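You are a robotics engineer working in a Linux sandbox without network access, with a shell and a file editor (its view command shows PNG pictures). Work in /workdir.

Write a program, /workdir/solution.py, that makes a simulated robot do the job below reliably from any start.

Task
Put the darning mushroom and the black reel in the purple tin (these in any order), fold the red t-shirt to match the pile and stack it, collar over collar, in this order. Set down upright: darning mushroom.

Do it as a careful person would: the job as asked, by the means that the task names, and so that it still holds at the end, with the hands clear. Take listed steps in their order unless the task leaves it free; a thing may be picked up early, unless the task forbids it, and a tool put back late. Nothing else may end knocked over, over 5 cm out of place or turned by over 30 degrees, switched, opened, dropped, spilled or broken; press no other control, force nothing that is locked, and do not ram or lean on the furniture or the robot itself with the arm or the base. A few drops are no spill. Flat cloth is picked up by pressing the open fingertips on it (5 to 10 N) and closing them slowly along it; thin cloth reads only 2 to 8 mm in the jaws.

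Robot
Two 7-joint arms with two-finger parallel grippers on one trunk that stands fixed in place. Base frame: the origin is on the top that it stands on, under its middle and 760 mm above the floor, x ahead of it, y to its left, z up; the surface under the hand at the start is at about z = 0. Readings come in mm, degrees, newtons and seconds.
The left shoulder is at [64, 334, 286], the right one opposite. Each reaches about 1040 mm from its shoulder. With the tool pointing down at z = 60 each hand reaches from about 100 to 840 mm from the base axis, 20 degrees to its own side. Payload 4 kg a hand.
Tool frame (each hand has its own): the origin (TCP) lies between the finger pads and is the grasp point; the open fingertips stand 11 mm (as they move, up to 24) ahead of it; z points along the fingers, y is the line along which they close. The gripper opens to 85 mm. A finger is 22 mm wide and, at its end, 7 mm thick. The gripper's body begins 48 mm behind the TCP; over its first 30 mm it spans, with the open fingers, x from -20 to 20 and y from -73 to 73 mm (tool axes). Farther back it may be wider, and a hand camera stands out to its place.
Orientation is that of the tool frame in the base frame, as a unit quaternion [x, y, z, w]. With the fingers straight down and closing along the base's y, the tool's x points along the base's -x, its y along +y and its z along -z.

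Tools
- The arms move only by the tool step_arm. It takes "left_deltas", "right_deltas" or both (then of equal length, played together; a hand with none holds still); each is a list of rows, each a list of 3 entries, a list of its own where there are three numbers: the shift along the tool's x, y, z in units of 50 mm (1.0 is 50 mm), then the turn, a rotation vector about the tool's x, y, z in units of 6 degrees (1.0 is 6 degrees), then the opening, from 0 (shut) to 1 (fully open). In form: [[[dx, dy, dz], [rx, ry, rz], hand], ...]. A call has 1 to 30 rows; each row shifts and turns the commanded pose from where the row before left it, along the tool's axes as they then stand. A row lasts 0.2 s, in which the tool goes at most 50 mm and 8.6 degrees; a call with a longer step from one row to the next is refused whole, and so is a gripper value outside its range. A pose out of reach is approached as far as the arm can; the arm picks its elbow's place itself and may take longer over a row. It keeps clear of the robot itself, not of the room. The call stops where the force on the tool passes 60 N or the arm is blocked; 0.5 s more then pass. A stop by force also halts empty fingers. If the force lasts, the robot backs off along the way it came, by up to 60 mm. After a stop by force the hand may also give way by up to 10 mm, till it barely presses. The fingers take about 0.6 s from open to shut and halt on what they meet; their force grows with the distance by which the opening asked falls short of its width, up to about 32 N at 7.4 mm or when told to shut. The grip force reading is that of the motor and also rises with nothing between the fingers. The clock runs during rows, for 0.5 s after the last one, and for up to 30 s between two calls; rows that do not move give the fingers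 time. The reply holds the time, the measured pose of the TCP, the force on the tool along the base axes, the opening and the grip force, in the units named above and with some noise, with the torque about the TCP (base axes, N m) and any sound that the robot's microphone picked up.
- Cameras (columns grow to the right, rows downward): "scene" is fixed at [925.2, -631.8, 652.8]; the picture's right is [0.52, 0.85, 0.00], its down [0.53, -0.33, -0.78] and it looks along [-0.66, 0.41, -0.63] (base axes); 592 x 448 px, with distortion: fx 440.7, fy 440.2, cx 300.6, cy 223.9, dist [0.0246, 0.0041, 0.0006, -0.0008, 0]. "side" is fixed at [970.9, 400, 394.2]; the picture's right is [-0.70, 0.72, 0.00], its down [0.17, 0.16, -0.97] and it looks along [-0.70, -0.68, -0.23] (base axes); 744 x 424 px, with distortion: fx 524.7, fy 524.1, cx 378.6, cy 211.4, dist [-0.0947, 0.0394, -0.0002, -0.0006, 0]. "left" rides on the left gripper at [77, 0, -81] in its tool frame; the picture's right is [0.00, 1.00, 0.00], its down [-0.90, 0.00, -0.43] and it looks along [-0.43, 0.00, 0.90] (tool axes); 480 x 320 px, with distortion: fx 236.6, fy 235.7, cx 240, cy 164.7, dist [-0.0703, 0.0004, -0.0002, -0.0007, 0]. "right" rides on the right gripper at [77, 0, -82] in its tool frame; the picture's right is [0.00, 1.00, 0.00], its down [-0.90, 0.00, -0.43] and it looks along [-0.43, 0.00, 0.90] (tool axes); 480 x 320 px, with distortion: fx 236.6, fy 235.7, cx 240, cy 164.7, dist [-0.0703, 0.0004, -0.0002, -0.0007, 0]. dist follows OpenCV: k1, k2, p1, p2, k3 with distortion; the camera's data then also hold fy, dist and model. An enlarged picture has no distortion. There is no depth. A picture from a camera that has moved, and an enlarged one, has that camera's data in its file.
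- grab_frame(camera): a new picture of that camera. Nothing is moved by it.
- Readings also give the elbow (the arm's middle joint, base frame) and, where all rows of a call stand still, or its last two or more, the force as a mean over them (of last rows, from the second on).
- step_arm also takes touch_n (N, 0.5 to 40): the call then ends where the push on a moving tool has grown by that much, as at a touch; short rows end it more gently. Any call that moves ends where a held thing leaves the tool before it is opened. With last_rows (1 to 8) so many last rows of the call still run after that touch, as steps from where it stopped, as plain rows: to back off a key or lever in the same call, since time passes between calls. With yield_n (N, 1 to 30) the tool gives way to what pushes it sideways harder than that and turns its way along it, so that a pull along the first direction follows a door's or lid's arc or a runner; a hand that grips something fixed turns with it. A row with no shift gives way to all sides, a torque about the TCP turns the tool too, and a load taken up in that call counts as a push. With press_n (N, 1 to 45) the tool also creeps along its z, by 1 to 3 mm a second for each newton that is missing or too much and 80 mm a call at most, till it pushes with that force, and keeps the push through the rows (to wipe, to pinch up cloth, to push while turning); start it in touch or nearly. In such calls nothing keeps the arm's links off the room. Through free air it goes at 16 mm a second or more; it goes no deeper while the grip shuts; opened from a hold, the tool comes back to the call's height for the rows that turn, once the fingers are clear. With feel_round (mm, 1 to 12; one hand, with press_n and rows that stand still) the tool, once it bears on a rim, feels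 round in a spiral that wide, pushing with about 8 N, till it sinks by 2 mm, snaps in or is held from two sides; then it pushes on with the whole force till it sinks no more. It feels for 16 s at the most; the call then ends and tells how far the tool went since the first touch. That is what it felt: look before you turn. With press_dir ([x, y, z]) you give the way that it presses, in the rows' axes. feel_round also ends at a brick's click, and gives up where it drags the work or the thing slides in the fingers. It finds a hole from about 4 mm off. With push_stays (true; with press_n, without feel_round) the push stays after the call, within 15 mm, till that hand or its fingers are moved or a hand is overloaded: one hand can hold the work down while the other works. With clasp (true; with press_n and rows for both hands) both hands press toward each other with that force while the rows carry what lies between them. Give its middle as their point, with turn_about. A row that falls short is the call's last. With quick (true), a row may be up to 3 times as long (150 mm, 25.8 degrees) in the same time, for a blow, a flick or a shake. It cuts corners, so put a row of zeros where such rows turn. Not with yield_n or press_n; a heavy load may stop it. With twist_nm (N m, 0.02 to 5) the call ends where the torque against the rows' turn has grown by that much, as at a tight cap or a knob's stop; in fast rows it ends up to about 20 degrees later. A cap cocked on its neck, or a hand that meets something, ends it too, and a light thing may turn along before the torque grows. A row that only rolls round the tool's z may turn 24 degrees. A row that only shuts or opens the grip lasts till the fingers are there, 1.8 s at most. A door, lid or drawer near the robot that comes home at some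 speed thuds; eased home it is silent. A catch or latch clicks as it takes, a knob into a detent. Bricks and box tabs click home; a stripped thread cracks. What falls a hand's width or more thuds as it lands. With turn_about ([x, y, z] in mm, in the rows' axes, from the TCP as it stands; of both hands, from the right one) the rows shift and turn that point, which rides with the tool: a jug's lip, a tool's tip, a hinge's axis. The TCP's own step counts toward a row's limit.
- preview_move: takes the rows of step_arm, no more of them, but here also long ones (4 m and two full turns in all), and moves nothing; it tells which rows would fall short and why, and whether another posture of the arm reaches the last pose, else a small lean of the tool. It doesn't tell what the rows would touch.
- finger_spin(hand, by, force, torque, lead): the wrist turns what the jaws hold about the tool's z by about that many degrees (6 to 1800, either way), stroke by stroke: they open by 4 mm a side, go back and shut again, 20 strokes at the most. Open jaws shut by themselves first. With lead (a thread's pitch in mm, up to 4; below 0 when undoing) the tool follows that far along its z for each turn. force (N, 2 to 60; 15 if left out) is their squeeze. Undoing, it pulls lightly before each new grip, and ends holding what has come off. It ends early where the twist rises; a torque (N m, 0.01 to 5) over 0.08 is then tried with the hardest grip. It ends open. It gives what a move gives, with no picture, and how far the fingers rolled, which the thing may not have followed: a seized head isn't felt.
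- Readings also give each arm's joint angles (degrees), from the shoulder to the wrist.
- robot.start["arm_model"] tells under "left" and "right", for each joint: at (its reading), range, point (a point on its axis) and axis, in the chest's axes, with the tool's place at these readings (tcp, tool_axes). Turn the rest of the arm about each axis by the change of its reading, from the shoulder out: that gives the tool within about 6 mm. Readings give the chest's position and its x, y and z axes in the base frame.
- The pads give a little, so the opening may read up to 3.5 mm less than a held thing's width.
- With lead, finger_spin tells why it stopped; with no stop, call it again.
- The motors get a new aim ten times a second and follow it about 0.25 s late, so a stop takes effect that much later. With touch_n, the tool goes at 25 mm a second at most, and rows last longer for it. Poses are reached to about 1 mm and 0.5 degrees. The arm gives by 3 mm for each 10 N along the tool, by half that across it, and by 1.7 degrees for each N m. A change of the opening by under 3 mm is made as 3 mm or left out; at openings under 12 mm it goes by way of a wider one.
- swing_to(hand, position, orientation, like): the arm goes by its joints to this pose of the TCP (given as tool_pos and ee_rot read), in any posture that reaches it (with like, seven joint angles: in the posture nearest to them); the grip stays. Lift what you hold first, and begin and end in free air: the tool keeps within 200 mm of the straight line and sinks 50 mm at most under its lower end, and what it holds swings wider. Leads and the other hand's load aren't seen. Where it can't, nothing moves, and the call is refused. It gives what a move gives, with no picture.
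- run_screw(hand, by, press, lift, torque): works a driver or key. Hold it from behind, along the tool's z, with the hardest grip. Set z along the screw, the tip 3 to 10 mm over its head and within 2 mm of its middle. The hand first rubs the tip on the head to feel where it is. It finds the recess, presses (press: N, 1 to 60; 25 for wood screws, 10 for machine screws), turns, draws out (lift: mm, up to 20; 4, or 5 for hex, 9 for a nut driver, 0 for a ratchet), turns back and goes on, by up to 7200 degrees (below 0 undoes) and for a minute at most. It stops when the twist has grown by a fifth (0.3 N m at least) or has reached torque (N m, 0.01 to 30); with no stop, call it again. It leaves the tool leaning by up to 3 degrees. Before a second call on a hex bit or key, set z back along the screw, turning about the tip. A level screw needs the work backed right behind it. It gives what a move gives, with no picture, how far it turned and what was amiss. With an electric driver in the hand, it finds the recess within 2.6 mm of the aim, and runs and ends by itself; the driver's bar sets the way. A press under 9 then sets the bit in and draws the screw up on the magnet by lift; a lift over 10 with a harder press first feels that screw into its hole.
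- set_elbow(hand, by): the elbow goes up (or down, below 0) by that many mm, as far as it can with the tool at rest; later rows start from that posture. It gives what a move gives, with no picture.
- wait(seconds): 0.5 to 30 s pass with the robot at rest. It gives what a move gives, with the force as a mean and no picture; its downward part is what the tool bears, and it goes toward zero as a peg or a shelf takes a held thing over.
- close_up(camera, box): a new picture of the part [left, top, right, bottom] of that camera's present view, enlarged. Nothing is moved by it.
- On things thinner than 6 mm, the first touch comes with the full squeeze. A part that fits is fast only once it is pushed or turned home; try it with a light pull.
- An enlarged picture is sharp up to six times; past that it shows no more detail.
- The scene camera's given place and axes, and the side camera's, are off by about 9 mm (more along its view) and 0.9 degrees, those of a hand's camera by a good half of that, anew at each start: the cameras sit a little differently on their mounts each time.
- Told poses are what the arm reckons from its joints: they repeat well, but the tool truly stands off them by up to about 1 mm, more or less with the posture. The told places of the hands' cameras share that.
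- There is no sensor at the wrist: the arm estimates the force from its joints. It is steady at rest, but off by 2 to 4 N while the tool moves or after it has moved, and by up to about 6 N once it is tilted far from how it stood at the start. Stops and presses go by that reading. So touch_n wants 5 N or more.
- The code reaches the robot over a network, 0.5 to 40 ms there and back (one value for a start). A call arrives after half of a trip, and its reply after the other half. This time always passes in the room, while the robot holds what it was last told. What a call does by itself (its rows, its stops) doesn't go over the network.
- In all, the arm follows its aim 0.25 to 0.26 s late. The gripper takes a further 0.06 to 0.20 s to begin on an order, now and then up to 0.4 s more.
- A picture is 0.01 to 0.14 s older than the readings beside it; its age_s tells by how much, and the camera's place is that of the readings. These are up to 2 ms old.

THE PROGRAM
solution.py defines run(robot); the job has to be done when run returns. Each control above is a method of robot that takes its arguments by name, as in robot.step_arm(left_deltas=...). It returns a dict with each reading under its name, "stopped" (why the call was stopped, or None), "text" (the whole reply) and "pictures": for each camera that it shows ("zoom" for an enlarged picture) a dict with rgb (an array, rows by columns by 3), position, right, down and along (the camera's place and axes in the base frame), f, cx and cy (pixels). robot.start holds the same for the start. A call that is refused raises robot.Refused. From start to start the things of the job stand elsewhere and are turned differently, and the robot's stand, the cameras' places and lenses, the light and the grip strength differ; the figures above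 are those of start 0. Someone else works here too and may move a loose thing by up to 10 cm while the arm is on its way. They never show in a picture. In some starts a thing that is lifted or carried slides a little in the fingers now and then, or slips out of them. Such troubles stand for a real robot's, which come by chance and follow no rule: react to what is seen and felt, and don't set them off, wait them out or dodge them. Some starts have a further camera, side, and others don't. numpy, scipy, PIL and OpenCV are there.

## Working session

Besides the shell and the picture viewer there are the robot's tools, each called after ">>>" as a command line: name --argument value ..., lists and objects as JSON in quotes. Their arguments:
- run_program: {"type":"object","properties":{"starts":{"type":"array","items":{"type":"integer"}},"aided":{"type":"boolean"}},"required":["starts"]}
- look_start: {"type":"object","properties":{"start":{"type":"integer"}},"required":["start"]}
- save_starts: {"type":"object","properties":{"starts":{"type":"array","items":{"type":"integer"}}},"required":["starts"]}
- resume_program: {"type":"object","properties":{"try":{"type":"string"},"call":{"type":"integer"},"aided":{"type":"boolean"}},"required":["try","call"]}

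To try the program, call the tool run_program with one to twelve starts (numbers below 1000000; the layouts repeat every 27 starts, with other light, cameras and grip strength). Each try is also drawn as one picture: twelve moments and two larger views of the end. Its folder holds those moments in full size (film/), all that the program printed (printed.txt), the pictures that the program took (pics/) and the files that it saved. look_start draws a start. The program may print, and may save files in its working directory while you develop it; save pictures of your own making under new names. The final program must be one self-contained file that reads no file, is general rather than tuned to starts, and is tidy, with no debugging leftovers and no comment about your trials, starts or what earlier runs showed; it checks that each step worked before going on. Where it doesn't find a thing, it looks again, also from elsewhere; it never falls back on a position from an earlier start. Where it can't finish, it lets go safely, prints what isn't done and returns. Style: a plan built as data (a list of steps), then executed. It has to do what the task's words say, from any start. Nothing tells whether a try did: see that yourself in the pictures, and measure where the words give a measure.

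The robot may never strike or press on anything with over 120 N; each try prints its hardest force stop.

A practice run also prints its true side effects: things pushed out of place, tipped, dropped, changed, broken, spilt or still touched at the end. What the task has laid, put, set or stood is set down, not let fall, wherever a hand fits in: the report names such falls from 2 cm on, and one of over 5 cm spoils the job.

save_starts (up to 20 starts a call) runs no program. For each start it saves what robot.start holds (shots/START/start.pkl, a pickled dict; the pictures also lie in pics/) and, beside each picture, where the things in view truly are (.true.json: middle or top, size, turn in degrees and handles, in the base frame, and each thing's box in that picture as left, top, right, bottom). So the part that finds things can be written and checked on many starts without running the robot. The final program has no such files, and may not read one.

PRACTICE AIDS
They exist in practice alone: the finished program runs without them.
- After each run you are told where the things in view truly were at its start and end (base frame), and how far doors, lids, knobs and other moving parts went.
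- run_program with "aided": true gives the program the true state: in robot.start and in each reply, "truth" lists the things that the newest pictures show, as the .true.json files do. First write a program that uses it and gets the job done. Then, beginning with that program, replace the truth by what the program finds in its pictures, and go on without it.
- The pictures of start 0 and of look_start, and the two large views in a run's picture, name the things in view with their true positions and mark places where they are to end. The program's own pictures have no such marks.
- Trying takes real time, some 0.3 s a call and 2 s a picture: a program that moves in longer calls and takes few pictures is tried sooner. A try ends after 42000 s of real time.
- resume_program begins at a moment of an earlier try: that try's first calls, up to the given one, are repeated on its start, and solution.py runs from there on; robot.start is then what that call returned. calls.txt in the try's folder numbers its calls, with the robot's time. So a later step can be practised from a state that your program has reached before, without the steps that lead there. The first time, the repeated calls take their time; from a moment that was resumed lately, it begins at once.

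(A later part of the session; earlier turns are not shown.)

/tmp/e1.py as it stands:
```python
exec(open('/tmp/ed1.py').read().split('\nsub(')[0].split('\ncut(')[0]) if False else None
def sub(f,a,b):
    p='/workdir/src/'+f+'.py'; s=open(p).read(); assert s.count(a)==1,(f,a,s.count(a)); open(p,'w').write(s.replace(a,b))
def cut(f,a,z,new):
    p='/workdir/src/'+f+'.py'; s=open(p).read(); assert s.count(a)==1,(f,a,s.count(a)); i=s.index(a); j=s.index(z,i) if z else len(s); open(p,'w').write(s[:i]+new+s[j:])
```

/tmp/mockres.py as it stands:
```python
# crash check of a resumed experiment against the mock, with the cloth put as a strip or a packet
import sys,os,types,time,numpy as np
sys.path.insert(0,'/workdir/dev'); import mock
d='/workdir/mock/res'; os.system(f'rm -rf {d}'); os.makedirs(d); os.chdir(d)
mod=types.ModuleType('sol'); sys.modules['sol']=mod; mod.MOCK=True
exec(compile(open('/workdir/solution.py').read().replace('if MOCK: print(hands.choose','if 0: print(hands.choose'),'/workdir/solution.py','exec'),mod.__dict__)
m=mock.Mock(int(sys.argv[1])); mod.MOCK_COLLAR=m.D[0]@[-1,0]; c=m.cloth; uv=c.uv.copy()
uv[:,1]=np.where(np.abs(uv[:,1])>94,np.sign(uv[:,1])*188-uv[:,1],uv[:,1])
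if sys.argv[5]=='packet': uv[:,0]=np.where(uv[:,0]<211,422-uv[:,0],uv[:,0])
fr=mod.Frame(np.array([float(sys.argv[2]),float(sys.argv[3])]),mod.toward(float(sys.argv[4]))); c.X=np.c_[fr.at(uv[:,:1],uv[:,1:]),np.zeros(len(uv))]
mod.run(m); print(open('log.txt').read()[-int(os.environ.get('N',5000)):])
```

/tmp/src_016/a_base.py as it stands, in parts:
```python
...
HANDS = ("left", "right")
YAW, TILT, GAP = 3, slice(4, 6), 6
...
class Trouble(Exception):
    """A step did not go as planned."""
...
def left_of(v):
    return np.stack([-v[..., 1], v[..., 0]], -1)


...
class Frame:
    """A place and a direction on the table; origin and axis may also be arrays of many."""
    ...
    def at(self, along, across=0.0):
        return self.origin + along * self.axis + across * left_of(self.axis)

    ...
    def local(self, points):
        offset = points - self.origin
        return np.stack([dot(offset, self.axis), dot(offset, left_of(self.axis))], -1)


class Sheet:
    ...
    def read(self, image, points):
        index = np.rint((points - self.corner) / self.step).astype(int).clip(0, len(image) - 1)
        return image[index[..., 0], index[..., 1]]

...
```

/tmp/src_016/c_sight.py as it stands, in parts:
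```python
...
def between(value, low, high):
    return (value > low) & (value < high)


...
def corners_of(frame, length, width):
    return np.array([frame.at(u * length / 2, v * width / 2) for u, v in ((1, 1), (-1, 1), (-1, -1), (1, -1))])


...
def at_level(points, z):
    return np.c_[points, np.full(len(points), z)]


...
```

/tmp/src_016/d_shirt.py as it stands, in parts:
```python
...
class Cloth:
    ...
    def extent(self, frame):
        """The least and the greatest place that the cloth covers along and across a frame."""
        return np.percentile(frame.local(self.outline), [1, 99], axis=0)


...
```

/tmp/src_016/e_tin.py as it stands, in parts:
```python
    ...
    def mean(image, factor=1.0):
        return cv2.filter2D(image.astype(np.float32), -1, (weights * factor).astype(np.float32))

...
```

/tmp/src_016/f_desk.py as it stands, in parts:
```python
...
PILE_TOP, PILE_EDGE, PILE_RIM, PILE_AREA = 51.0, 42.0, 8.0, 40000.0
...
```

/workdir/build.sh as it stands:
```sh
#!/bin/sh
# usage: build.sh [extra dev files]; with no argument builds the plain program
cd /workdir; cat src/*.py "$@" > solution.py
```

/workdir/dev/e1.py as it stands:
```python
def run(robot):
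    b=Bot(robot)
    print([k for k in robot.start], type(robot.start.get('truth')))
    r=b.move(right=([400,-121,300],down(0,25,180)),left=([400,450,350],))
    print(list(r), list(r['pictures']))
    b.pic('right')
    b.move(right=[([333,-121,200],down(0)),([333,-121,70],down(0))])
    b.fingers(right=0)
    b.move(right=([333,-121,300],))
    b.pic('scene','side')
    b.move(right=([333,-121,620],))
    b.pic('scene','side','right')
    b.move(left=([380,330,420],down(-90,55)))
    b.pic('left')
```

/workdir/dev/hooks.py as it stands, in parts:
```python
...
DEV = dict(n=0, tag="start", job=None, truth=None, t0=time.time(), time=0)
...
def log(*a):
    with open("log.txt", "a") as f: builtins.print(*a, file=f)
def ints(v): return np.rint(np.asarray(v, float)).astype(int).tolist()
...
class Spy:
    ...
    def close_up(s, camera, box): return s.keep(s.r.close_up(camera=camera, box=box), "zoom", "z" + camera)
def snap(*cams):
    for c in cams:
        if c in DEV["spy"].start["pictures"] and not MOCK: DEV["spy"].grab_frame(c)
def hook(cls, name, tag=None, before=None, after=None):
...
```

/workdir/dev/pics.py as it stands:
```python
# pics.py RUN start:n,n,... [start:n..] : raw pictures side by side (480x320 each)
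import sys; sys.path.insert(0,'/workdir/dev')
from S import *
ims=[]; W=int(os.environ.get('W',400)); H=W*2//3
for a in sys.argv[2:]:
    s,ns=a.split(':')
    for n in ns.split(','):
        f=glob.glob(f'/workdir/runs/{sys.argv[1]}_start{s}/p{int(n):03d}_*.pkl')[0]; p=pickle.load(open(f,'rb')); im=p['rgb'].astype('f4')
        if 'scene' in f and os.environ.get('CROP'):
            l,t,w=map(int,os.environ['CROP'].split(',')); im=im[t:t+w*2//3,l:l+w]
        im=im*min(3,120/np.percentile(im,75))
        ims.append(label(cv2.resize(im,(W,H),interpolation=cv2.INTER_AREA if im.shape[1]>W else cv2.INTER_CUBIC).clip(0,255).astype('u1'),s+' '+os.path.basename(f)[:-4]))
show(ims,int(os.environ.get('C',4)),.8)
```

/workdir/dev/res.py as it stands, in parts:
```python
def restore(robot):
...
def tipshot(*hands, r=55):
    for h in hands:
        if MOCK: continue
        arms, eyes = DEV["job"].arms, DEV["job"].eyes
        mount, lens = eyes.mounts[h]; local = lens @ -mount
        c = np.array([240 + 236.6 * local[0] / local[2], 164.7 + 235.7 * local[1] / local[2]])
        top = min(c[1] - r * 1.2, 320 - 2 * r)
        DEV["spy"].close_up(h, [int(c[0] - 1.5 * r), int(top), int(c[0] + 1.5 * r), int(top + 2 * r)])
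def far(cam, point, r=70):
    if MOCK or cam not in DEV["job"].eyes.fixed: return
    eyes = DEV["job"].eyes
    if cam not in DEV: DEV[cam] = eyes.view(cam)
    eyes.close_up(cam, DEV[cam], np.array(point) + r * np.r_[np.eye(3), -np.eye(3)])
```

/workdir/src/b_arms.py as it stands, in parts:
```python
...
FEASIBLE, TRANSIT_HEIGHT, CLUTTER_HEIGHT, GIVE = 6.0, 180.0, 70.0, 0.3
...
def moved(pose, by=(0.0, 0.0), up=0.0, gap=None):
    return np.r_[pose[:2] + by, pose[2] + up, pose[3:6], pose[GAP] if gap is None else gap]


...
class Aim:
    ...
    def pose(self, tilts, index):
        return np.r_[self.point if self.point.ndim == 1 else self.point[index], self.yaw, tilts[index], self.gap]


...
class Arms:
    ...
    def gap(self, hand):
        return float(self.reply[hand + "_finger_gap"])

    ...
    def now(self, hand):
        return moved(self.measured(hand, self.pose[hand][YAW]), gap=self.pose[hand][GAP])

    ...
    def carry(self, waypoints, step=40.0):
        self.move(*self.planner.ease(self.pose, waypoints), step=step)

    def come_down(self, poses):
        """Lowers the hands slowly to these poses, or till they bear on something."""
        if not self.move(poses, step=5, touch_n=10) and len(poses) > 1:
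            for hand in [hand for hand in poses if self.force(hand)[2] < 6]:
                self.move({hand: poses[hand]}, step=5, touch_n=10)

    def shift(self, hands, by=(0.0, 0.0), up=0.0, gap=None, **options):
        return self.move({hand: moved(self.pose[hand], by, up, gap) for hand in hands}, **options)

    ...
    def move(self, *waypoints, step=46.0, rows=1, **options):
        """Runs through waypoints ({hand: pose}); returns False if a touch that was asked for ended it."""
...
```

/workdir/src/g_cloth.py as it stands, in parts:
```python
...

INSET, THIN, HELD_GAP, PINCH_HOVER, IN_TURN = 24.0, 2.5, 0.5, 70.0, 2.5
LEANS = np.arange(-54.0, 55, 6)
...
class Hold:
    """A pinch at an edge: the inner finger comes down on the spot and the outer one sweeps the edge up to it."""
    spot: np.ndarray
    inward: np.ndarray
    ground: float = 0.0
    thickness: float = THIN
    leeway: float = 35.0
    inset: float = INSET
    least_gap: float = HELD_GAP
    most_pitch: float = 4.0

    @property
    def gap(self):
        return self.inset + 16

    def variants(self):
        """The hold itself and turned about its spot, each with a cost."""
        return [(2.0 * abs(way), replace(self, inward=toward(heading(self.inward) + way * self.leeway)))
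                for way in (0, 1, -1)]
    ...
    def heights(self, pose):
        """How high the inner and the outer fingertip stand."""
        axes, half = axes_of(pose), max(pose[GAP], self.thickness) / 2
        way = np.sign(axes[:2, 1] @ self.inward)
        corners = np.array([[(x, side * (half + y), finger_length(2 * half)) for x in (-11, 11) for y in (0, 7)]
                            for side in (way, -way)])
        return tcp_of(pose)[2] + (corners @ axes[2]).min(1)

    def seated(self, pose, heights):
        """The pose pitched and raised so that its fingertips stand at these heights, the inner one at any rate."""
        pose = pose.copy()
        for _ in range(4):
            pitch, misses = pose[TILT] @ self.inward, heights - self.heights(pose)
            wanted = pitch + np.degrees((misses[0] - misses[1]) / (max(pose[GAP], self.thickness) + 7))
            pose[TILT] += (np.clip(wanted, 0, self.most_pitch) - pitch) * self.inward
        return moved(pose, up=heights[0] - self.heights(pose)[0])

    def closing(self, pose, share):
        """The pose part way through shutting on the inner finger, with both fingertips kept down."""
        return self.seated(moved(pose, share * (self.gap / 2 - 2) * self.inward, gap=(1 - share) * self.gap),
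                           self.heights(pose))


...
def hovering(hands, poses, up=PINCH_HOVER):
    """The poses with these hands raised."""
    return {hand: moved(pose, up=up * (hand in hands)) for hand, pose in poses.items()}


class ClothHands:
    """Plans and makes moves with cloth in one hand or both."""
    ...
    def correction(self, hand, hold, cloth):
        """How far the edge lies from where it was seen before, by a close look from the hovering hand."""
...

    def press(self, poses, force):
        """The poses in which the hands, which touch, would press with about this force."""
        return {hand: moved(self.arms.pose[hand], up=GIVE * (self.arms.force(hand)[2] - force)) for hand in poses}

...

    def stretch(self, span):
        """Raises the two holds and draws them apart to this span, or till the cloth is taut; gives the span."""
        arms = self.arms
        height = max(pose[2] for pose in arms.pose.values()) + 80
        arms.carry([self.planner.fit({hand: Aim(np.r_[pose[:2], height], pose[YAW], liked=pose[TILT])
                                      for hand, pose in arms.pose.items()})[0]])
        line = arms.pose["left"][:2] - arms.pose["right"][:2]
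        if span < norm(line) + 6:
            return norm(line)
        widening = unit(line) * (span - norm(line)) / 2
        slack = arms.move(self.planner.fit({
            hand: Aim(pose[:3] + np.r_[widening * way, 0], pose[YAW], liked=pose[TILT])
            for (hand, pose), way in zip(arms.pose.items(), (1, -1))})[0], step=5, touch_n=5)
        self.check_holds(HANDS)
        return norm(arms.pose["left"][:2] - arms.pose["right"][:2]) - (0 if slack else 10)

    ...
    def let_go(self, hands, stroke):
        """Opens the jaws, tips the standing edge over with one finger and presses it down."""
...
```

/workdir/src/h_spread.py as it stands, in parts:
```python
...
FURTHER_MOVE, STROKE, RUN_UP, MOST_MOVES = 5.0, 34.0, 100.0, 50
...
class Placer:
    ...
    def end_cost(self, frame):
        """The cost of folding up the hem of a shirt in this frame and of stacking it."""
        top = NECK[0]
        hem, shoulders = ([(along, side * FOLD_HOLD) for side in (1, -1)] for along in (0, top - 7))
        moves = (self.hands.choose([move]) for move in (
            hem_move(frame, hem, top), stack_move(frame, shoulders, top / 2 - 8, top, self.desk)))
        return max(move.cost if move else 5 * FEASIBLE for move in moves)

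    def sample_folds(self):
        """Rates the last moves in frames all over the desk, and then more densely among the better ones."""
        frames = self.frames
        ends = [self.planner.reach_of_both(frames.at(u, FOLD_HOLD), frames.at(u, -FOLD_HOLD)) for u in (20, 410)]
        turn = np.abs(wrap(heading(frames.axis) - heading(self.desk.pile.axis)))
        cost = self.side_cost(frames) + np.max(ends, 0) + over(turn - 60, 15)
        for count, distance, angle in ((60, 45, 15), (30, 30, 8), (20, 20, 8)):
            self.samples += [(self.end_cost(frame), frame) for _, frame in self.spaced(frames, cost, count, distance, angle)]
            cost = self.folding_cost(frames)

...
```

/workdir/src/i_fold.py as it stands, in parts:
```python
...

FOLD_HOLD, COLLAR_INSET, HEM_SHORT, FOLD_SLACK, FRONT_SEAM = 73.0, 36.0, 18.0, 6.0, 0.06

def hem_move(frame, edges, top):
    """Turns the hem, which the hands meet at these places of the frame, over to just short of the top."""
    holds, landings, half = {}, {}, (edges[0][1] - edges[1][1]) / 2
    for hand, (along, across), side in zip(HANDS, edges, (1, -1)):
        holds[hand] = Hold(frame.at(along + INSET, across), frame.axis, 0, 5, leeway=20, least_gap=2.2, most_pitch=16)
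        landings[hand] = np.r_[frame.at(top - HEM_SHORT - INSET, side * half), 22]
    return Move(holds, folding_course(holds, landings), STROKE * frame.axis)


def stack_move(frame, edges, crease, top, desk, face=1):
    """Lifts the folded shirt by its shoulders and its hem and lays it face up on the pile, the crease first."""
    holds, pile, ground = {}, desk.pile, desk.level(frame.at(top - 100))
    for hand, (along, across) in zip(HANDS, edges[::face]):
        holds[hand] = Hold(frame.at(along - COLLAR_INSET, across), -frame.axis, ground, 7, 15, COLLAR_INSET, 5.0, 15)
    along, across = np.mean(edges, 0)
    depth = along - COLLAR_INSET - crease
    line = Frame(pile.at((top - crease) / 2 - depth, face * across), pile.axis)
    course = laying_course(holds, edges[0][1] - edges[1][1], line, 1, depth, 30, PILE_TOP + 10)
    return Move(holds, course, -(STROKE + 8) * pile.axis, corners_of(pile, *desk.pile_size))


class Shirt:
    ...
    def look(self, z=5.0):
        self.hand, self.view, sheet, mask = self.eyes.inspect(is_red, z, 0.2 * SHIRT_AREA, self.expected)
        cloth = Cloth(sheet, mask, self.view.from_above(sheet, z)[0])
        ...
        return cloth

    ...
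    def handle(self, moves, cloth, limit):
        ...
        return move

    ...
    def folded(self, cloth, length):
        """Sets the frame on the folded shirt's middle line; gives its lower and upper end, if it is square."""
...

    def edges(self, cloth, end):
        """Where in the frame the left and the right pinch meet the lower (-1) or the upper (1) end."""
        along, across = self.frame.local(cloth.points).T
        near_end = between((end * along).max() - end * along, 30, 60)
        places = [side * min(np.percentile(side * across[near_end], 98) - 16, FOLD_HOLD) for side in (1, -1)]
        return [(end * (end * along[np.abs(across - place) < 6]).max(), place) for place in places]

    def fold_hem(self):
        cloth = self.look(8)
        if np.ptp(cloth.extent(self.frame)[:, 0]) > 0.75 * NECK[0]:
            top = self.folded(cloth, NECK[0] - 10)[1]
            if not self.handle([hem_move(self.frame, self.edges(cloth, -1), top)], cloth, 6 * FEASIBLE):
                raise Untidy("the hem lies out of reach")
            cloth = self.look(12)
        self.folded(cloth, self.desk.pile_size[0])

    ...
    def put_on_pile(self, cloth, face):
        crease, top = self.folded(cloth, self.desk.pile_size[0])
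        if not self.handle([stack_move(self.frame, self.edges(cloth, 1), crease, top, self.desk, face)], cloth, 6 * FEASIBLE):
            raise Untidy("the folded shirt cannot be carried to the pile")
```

```bash
cd /workdir; W=400 C=4 python3 dev/pics.py 021 13:24,26,28,30,25,27,29,31,32,33,34,35,37,39,20,21
```

```text
(no output)
```

View /workdir/view/a.png

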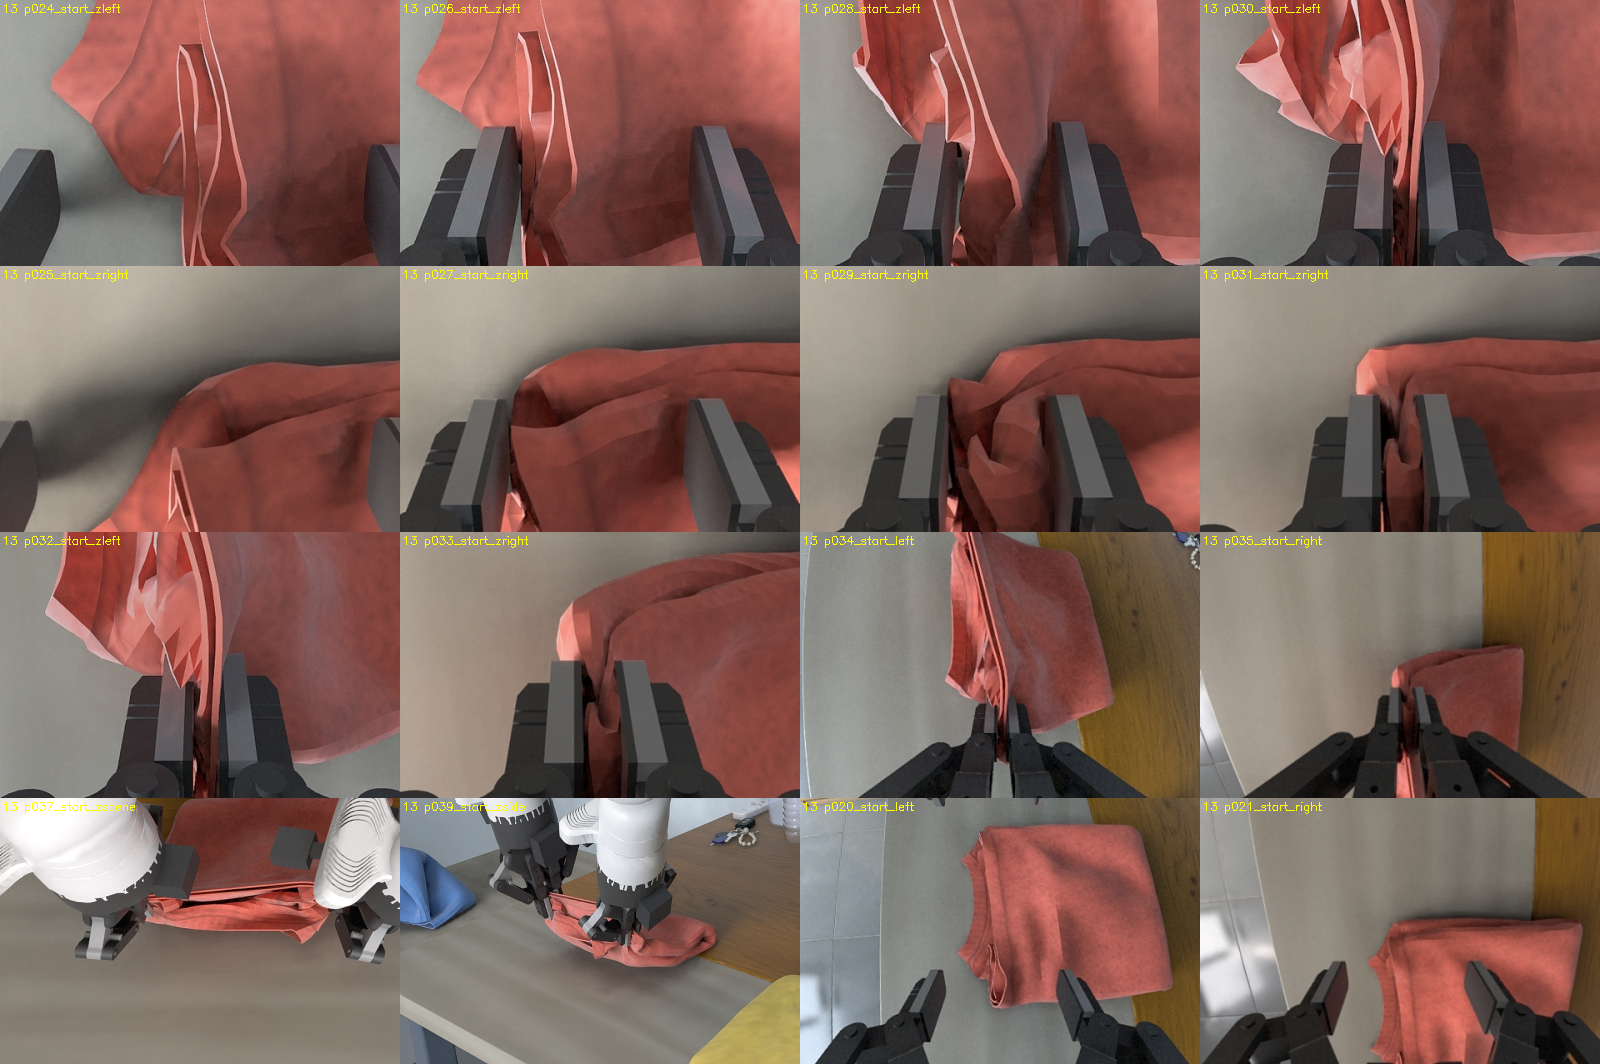

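```bash
cd /workdir; cat > /tmp/x.py <<'EOF'
exec(open('/tmp/e1.py').read())
sub('g_cloth',"INSET, THIN, HELD_GAP, PINCH_HOVER, IN_TURN = 24.0, 2.5, 0.5, 70.0, 2.5","INSET, THIN, HELD_GAP, PINCH_HOVER, IN_TURN, MOST_PITCH = 24.0, 2.0, 0.5, 70.0, 2.5, 15.0")
sub('g_cloth',"    most_pitch: float = 4.0\n","")
sub('g_cloth',"self.most_pitch","MOST_PITCH")
cut('g_cloth','    def press(self, poses','    def stretch','''    def press_on(self, holds, poses, force):
        """Touches down with the inner fingers and then with the outer ones; gives poses in which both press."""
        arms, steep, inner = self.arms, {}, {}
        arms.come_down({hand: hold.seated(poses[hand], np.full(2, hold.ground - 2)) for hand, hold in holds.items()})
        for hand, hold in holds.items():
            inner[hand] = hold.heights(arms.now(hand))[0]
            outer = max(hold.ground, inner[hand] - hold.thickness - 5)
            steep[hand] = hold.seated(poses[hand], np.array([inner[hand] + 3, outer]))
        arms.move(hovering(steep, steep, 2), hovering(steep, steep, -3.5), rows=2)
        return {hand: hold.seated(poses[hand], np.r_[inner[hand], hold.heights(arms.now(hand))[1]] - GIVE * force)
                for hand, hold in holds.items()}

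    def pinch(self, holds, poses, cloth):
        """Presses the open fingertips on the cloth and closes them along it; a hand with too little tries again."""
        arms = self.arms
        poses = {hand: moved(poses[hand], self.correction(hand, hold, cloth)) for hand, hold in holds.items()}
        arms.move(hovering(poses, poses, 55), hovering(poses, poses, 32))
        for force in (10, 14, 18):
            pressed = self.press_on({hand: holds[hand] for hand in poses}, poses, force)
            shares = np.linspace(0, 1, 1 + int(max(hold.gap for hold in holds.values()) / 5))
            arms.move(*({hand: holds[hand].closing(pose, share) for hand, pose in pressed.items()} for share in shares))
            poses = {hand: moved(pose, 5 * holds[hand].inward) for hand, pose in poses.items()
                     if arms.gap(hand) < holds[hand].least_gap}
            if not poses:
                return
            arms.shift(poses, gap=18)
            arms.move(hovering(poses, poses, 14), rows=2)
        self.missed += [holds[hand].spot for hand in poses]
        raise Trouble("the cloth does not come into the fingers")

''')
sub('i_fold',"frame.axis, 0, 5, leeway=20, least_gap=2.2, most_pitch=16)","frame.axis, 0, 4, leeway=20, least_gap=2.2)")
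sub('i_fold',"ground, 7, 15, COLLAR_INSET, 5.0, 15)","ground, 7, 15, COLLAR_INSET, 3.0)")
sub('i_fold',"FOLD_HOLD, COLLAR_INSET, HEM_SHORT, FOLD_SLACK, FRONT_SEAM = 73.0, 36.0, 18.0, 6.0, 0.06","HEM_HOLD, COLLAR_HOLD, COLLAR_INSET, HEM_SHORT, FOLD_SLACK, FRONT_SEAM = 73.0, 63.0, 58.0, 36.0, 6.0, 0.06")
sub('i_fold',"-(STROKE + 8) * pile.axis","-(COLLAR_INSET + 6) * pile.axis")
cut('i_fold','    def edges(self','    def fold_hem','''    def hem_edges(self, cloth):
        """Where in the frame the left and the right pinch meet the hem."""
        along, across = self.frame.local(cloth.points).T
        near = between(along - along.min(), 30, 60)
        places = [side * min(np.percentile(side * across[near], 98) - 16, HEM_HOLD) for side in (1, -1)]
        return [(along[np.abs(across - place) < 6].min(), place) for place in places]

    def collar_edges(self, cloth):
        """Where in the frame the left and the right pinch meet the shoulders, just beside the neck."""
        along, across = self.frame.local(cloth.points).T
        neck = np.percentile(across[along > along.max() - 16], [2, 98]).mean().clip(-14, 14)
        return [(along[np.abs(across - place) < 6].max(), place) for place in neck + np.array([1, -1]) * COLLAR_HOLD]

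''')
sub('i_fold',"self.edges(cloth, -1)","self.hem_edges(cloth)")
sub('i_fold',"self.edges(cloth, 1)","self.collar_edges(cloth)")
sub('h_spread',"""        hem, shoulders = ([(along, side * FOLD_HOLD) for side in (1, -1)] for along in (0, top - 7))""","""        hem, shoulders = [(0, HEM_HOLD), (0, -HEM_HOLD)], [(top - 3, COLLAR_HOLD), (top - 3, -COLLAR_HOLD)]""")
sub('h_spread',"frames.at(u, FOLD_HOLD), frames.at(u, -FOLD_HOLD)) for u in (20, 410)]","frames.at(u, HEM_HOLD), frames.at(u, -HEM_HOLD)) for u in (20, 400)]")
EOF
python3 /tmp/x.py
cat > dev/r0.py <<'EOF'

def shots(*points):
    snap(*HANDS)
    for cam in ("scene", "side"): far(cam, *points)
EOF
cat >> dev/hooks.py <<'EOF'

def tips_log(what, holds):
    arms = DEV["job"].arms
    log("TIPS", what, " | ".join(f"{h} z{np.round(o.heights(moved(arms.now(h), gap=arms.gap(h))), 1).tolist()} cmd{np.round(o.heights(arms.pose[h]), 1).tolist()} pitch {arms.now(h)[TILT] @ o.inward:.1f} lean {arms.now(h)[TILT] @ left_of(o.inward):.0f} F{arms.force(h)[2]:.0f} g{arms.gap(h)}" for h, o in holds.items()))
hook(ClothHands, "press_on", after=lambda r, s, holds, poses, force: log("SEAT", {h: np.round(o.heights(r[h]) + GIVE * force, 1).tolist() for h, o in holds.items()}))
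hook(ClothHands, "pinch", after=lambda r, s, holds, poses, c: tips_log("shut", holds))
EOF
cat > dev/r1.py <<'EOF'

def perform(self, move, cloth):
    arms = self.arms
    for index, (hs, poses) in enumerate(move.pinches):
        if index: arms.carry([hovering(hs, poses)])
        self.pinch({h: move.holds[h] for h in hs}, poses, cloth)
    mid = lambda: np.mean([arms.pose[h][:3] for h in HANDS], 0)
    tipshot(*HANDS)
    arms.carry(move.path[:1]); tipshot(*HANDS); shots(mid() - [0, 0, 100], 190); snap("scene")
    arms.carry(move.path[1:3]); shots(mid() - [0, 0, 90], 190)
    arms.carry(move.path[3:]); tipshot(*HANDS); shots(mid(), 170)
    self.let_go(move.holds, move.stroke); shots(mid() - [0, 0, 60], 170)
def experiment(robot):
    job = restore(robot); sh = job.shirt; desk = sh.desk
    cloth = sh.look(8); top = sh.folded(cloth, 430)[1]
    sh.handle([hem_move(sh.frame, sh.hem_edges(cloth), top)], cloth, 36)
    ClothHands.perform = perform
    sh.expected = corners_of(Frame(sh.frame.at(330), sh.frame.axis), 230, 200)
    sh.put_on_pile(sh.look(12), 1)
    cloth = sh.look(PILE_TOP + 10); log("RESULT", ints(cloth.extent(desk.pile)))
    sh.eyes.close_up(sh.hand, sh.view, at_level(corners_of(desk.pile, 280, 250), PILE_TOP))
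_run = experiment
EOF
./build.sh dev/hooks.py dev/res.py dev/r0.py dev/r1.py; N=9000 python3 /tmp/mockres.py 13 416 -506 39 strip | grep -v "^  \. " | cut -c1-250 | tail -14
```

```text
LOOK p007_look_right.pkl t=32.7 wall=3 spread 0.26 truth [[652, -216, 0], [735, -334, 0], [639, -249, 0], [714, -342, 0], [745, -240, 0]] 0 0
FOLDED 223 [[205, -90], [442, 89]] pile [[-192, -462], [54, -262]] area 397 ridges 0.09
   -> [414, -504] 39 [[205, -89], [442, 90]] fill 0.94
CHOSE cost 5.8 span 0 left [672, -213] in -141 -> [362, -1, 72] right [751, -312] in -141 -> [454, -87, 76] stroke -133 cpu 0.5
  PREVIEW 18 every row is in reach
PINCH {'left': (7, 3.0), 'right': (7, 3.0)}
CORR p008_pinch_left.pkl [0, -3]
CORR p009_pinch_right.pkl [2, 0]
SEAT {'left': [-2.0, -3.5], 'right': [-2.0, -3.5]}
TIPS shut left z[-5.0, -6.5] cmd[-5.0, -6.5] pitch 6.7 lean 42 F0 g3.5 | right z[-5.0, -6.5] cmd[-5.0, -6.5] pitch 6.3 lean 18 F0 g3.5
LOOK p010_look_left.pkl t=62.2 wall=5 spread 0.17 truth [[357, 25, 51], [458, -70, 51], [563, 25, 51], [486, 93, 51], [438, 1, 51]] 0 0
RESULT [[-63, -91], [109, 82]]
END t 62.2 wall 5
```

>>> resume_program --try "016_start13" --call 235 --aided true

```text
start 13: the program ran to its end; ended at 431 s after 95 calls; force stops 0; side effects: none; picture: runs/022_start13/film.png
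truly, at the start (base frame, mm): darning mushroom middle [199.0, -119.0, 41.0], turned 135.0 degrees; purple tin top [311.0, -191.0, 13.0], turned 135.0 degrees; black reel middle [221.0, -47.0, 29.0], turned 135.0 degrees; red t-shirt middle [688.0, -363.0, 35.0], its own corners (two of the hem, then the upper outer ends) [[714.0, -398.0, 1.0], [665.0, -377.0, 2.0], [600.0, -288.0, 1.0], [757.0, -350.0, 1.0]], the middle of its top edge [668.0, -341.0, 56.0], 18% lying open; bottle cap middle [351.0, -717.0, 185.0], turned 147.0 degrees; water bottle middle [351.0, -717.0, 94.0], turned 147.0 degrees; butterfly ornament middle [112.0, -741.0, 295.0], turned 135.0 degrees; folded yellow t-shirt middle [442.0, -2.0, 40.0], turned 136.0 degrees; crumpled tissue middle [320.0, -629.0, 8.0], its own corners [[343.0, -640.0, 0.0], [324.0, -607.0, 0.0], [301.0, -620.0, 0.0], [315.0, -656.0, 0.0]], 56% lying open; tub lid middle [339.0, -834.0, 115.0], turned 139.0 degrees; folded teal t-shirt middle [437.0, 5.0, 19.0], turned 134.0 degrees; white pile board middle [440.0, 3.0, 5.0], turned 135.0 degrees; aerial cable end middle [-10.0, -599.0, 363.0]; tissue pack middle [210.0, -715.0, 26.0]; bead loop middle [456.0, -751.0, 5.0], turned to 0.0 degrees (shut -35.0, open 35.0); purple tin middle [311.0, -191.0, 27.0], turned 135.0 degrees
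truly, at the end (base frame, mm): darning mushroom middle [332.0, -215.0, 45.0], turned 135.0 degrees; purple tin top [311.0, -191.0, 13.0], turned 135.0 degrees; black reel middle [287.0, -168.0, 33.0], turned 117.0 degrees; red t-shirt middle [453.0, 14.0, 66.0], its own corners (two of the hem, then the upper outer ends) [[400.0, -96.0, 70.0], [353.0, -24.0, 62.0], [474.0, 31.0, 77.0], [459.0, 10.0, 55.0]], the middle of its top edge [391.0, -51.0, 63.0], 27% lying open; folded yellow t-shirt middle [442.0, -2.0, 40.0], turned 136.0 degrees; folded teal t-shirt middle [437.0, 5.0, 19.0], turned 134.0 degrees; white pile board middle [440.0, 3.0, 5.0], turned 135.0 degrees; purple tin middle [311.0, -191.0, 27.0], turned 135.0 degrees; small work board middle [272.0, -152.0, 5.0], turned 135.0 degrees
truly, parts that move: bead loop turns from -35 (shut) to 35 (open) degrees: 0 at the start, 0 to 0 on the way, 0 at the end; door key turns from -35 (shut) to 35 (open) degrees: 0 at the start, 0 to 0 on the way, 0 at the end; blue door tag turns from -35 (shut) to 35 (open) degrees: -0 at the start, -0 to -0 on the way, -0 at the end; black door tag turns from -35 (shut) to 35 (open) degrees: -0 at the start, -0 to -0 on the way, -0 at the end; key fob turns from -35 (shut) to 35 (open) degrees: -0 at the start, -0 to -0 on the way, -0 at the end
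```

```bash
cd /workdir; grep -vE "^  \. " runs/022_start13/log.txt | cut -c1-260; ls runs/022_start13 | grep pkl | sed 's/.pkl//' | tr '\n' ' '
```

```text
LOOK p004_look_right.pkl t=345.9 wall=27 spread 0.52 truth [[454, -549, 10], [401, -473, 23], [653, -321, 8], [674, -312, 31], [746, -238, 2]] 0.54 42.0
FOLDED 430 [[1, -97], [438, 97]] pile [[-394, -467], [48, -232]] area 788 ridges 0.59
   -> [415, -505] 39 [[1, -97], [438, 97]] fill 0.93
CHOSE cost 2.4 span 0 left [389, -433] in 39 -> [665, -212, 29] right [485, -543] in 39 -> [756, -326, 24] stroke 39 cpu 0.2
  PREVIEW 12 every row is in reach
PINCH {'left': (4, 2.2), 'right': (4, 2.2)}
CORR p005_pinch_left.pkl [0, -8]
CORR p006_pinch_right.pkl [0, -7]
  ! stopped in row 8 (right hand): the force on the tool changed by as much as was asked; the commanded pose now lies on the row's line, as far along as the tool got
  ! stopped in row 2 (right hand): the force on the tool changed by as much as was asked; the commanded pose now lies on the row's line, as far along as the tool got
SEAT {'left': [4.7, 0.7], 'right': [4.9, -0.6]}
TIPS shut left z[4.5, 1.9] cmd[1.7, -0.9] pitch 14.7 lean -42 F6 g4.4 | right z[3.9, 0.7] cmd[1.9, -0.9] pitch 14.6 lean -0 F5 g5.6
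LOOK p015_look_right.pkl t=384.9 wall=579 spread 0.28 truth [[765, -285, 6], [691, -216, 18], [652, -324, 7], [674, -312, 28], [745, -242, 2]] 0.3 37.0
FOLDED 223 [[209, -99], [435, 105]] pile [[-187, -468], [46, -258]] area 418 ridges 0.64
   -> [420, -511] 41 [[211, -100], [435, 100]] fill 0.93
CHOSE cost 5.3 span 0 left [664, -223] in -139 -> [371, 3, 72] right [748, -317] in -139 -> [462, -83, 76] stroke -133 cpu 0.5
  PREVIEW 22 every row is in reach
PINCH {'left': (7, 3.0)}
CORR p016_pinch_left.pkl [2, -3]
SEAT {'left': [6.5, -0.2]}
TIPS shut left z[6.6, 3.1] cmd[3.5, 0.0] pitch 14.1 lean 31 F11 g8.1
PINCH {'right': (7, 3.0)}
CORR p018_pinch_right.pkl [-3, 0]
  ! stopped in row 8 (right hand): the force on the tool changed by as much as was asked; the commanded pose now lies on the row's line, as far along as the tool got
SEAT {'right': [8.6, -1.4]}
TIPS shut right z[7.7, 3.8] cmd[5.6, 2.1] pitch 15.0 lean 18 F5 g8.1
LOOK p050_look_left.pkl t=430.5 wall=1687 spread 0.25 truth [[400, -96, 70], [353, -24, 62], [474, 31, 77], [459, 10, 55], [391, -51, 63]] 0.27 92.0
RESULT [[-106, -93], [111, 108]]
END t 430.5 wall 1690
p000_start_left p001_start_right p002_look_right p003_look_right p004_look_right p005_pinch_left p006_pinch_right p007_pinch_left p008_pinch_right p009_letgo_scene p010_letgo_left p011_letgo_right p012_letgo_left p013_letgo_right p014_look_right p015_look_right p016_pinch_left p017_pinch_left p018_pinch_right p019_pinch_right p020_start_zleft p021_start_zright p022_start_zleft p023_start_zright p024_start_left p025_start_right p026_start_scene p027_start_zscene p028_start_side p029_start_zside p030_start_scene p031_start_left p032_start_right p033_start_zscene p034_start_zside p035_start_zleft p036_start_zright p037_start_left p038_start_right p039_start_zscene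 p040_start_zside p041_letgo_scene p042_letgo_left p043_letgo_right p044_letgo_left p045_letgo_right p046_start_left p047_start_right p048_start_zscene p049_start_zside p050_look_left p051_start_zleft p052_end_scene p053_end_side 
```

```bash
cd /workdir; ls; ls src dev; wc -l src/*; cat build.sh
```

```text
__pycache__
build.sh
dev
mock
pics
runs
shots
solution.py
src
start0
view
dev:
S.py
classes.py
common.py
e1.py
e2.py
e3.py
e4.py
e5.py
e6.py
ed.py
elb.py
folds.py
hooks.py
kin.py
lib0.py
lib1.py
looks.py
looks_011.pkl
looks_015.pkl
looks_016.pkl
mkres.py
mock.py
mock0.py
mont.py
o.py
offsets.pkl
pics.py
pinches.py
r0.py
r1.py
relays.py
res.py
see.py
sheet.py
short.py
story.py
t.py
t_col.py
t_map.py
t_place.py
t_rec.py
t_see.py
tips.py
tl.py
top.py

src:
a_base.py
b_arms.py
c_sight.py
d_shirt.py
e_tin.py
f_desk.py
g_cloth.py
h_spread.py
i_fold.py
j_job.py
   117 src/a_base.py
   365 src/b_arms.py
   270 src/c_sight.py
   150 src/d_shirt.py
   229 src/e_tin.py
    69 src/f_desk.py
   329 src/g_cloth.py
   262 src/h_spread.py
   166 src/i_fold.py
    76 src/j_job.py
  2033 total
#!/bin/sh
# usage: build.sh [extra dev files]; with no argument builds the plain program
cd /workdir; cat src/*.py "$@" > solution.py
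```

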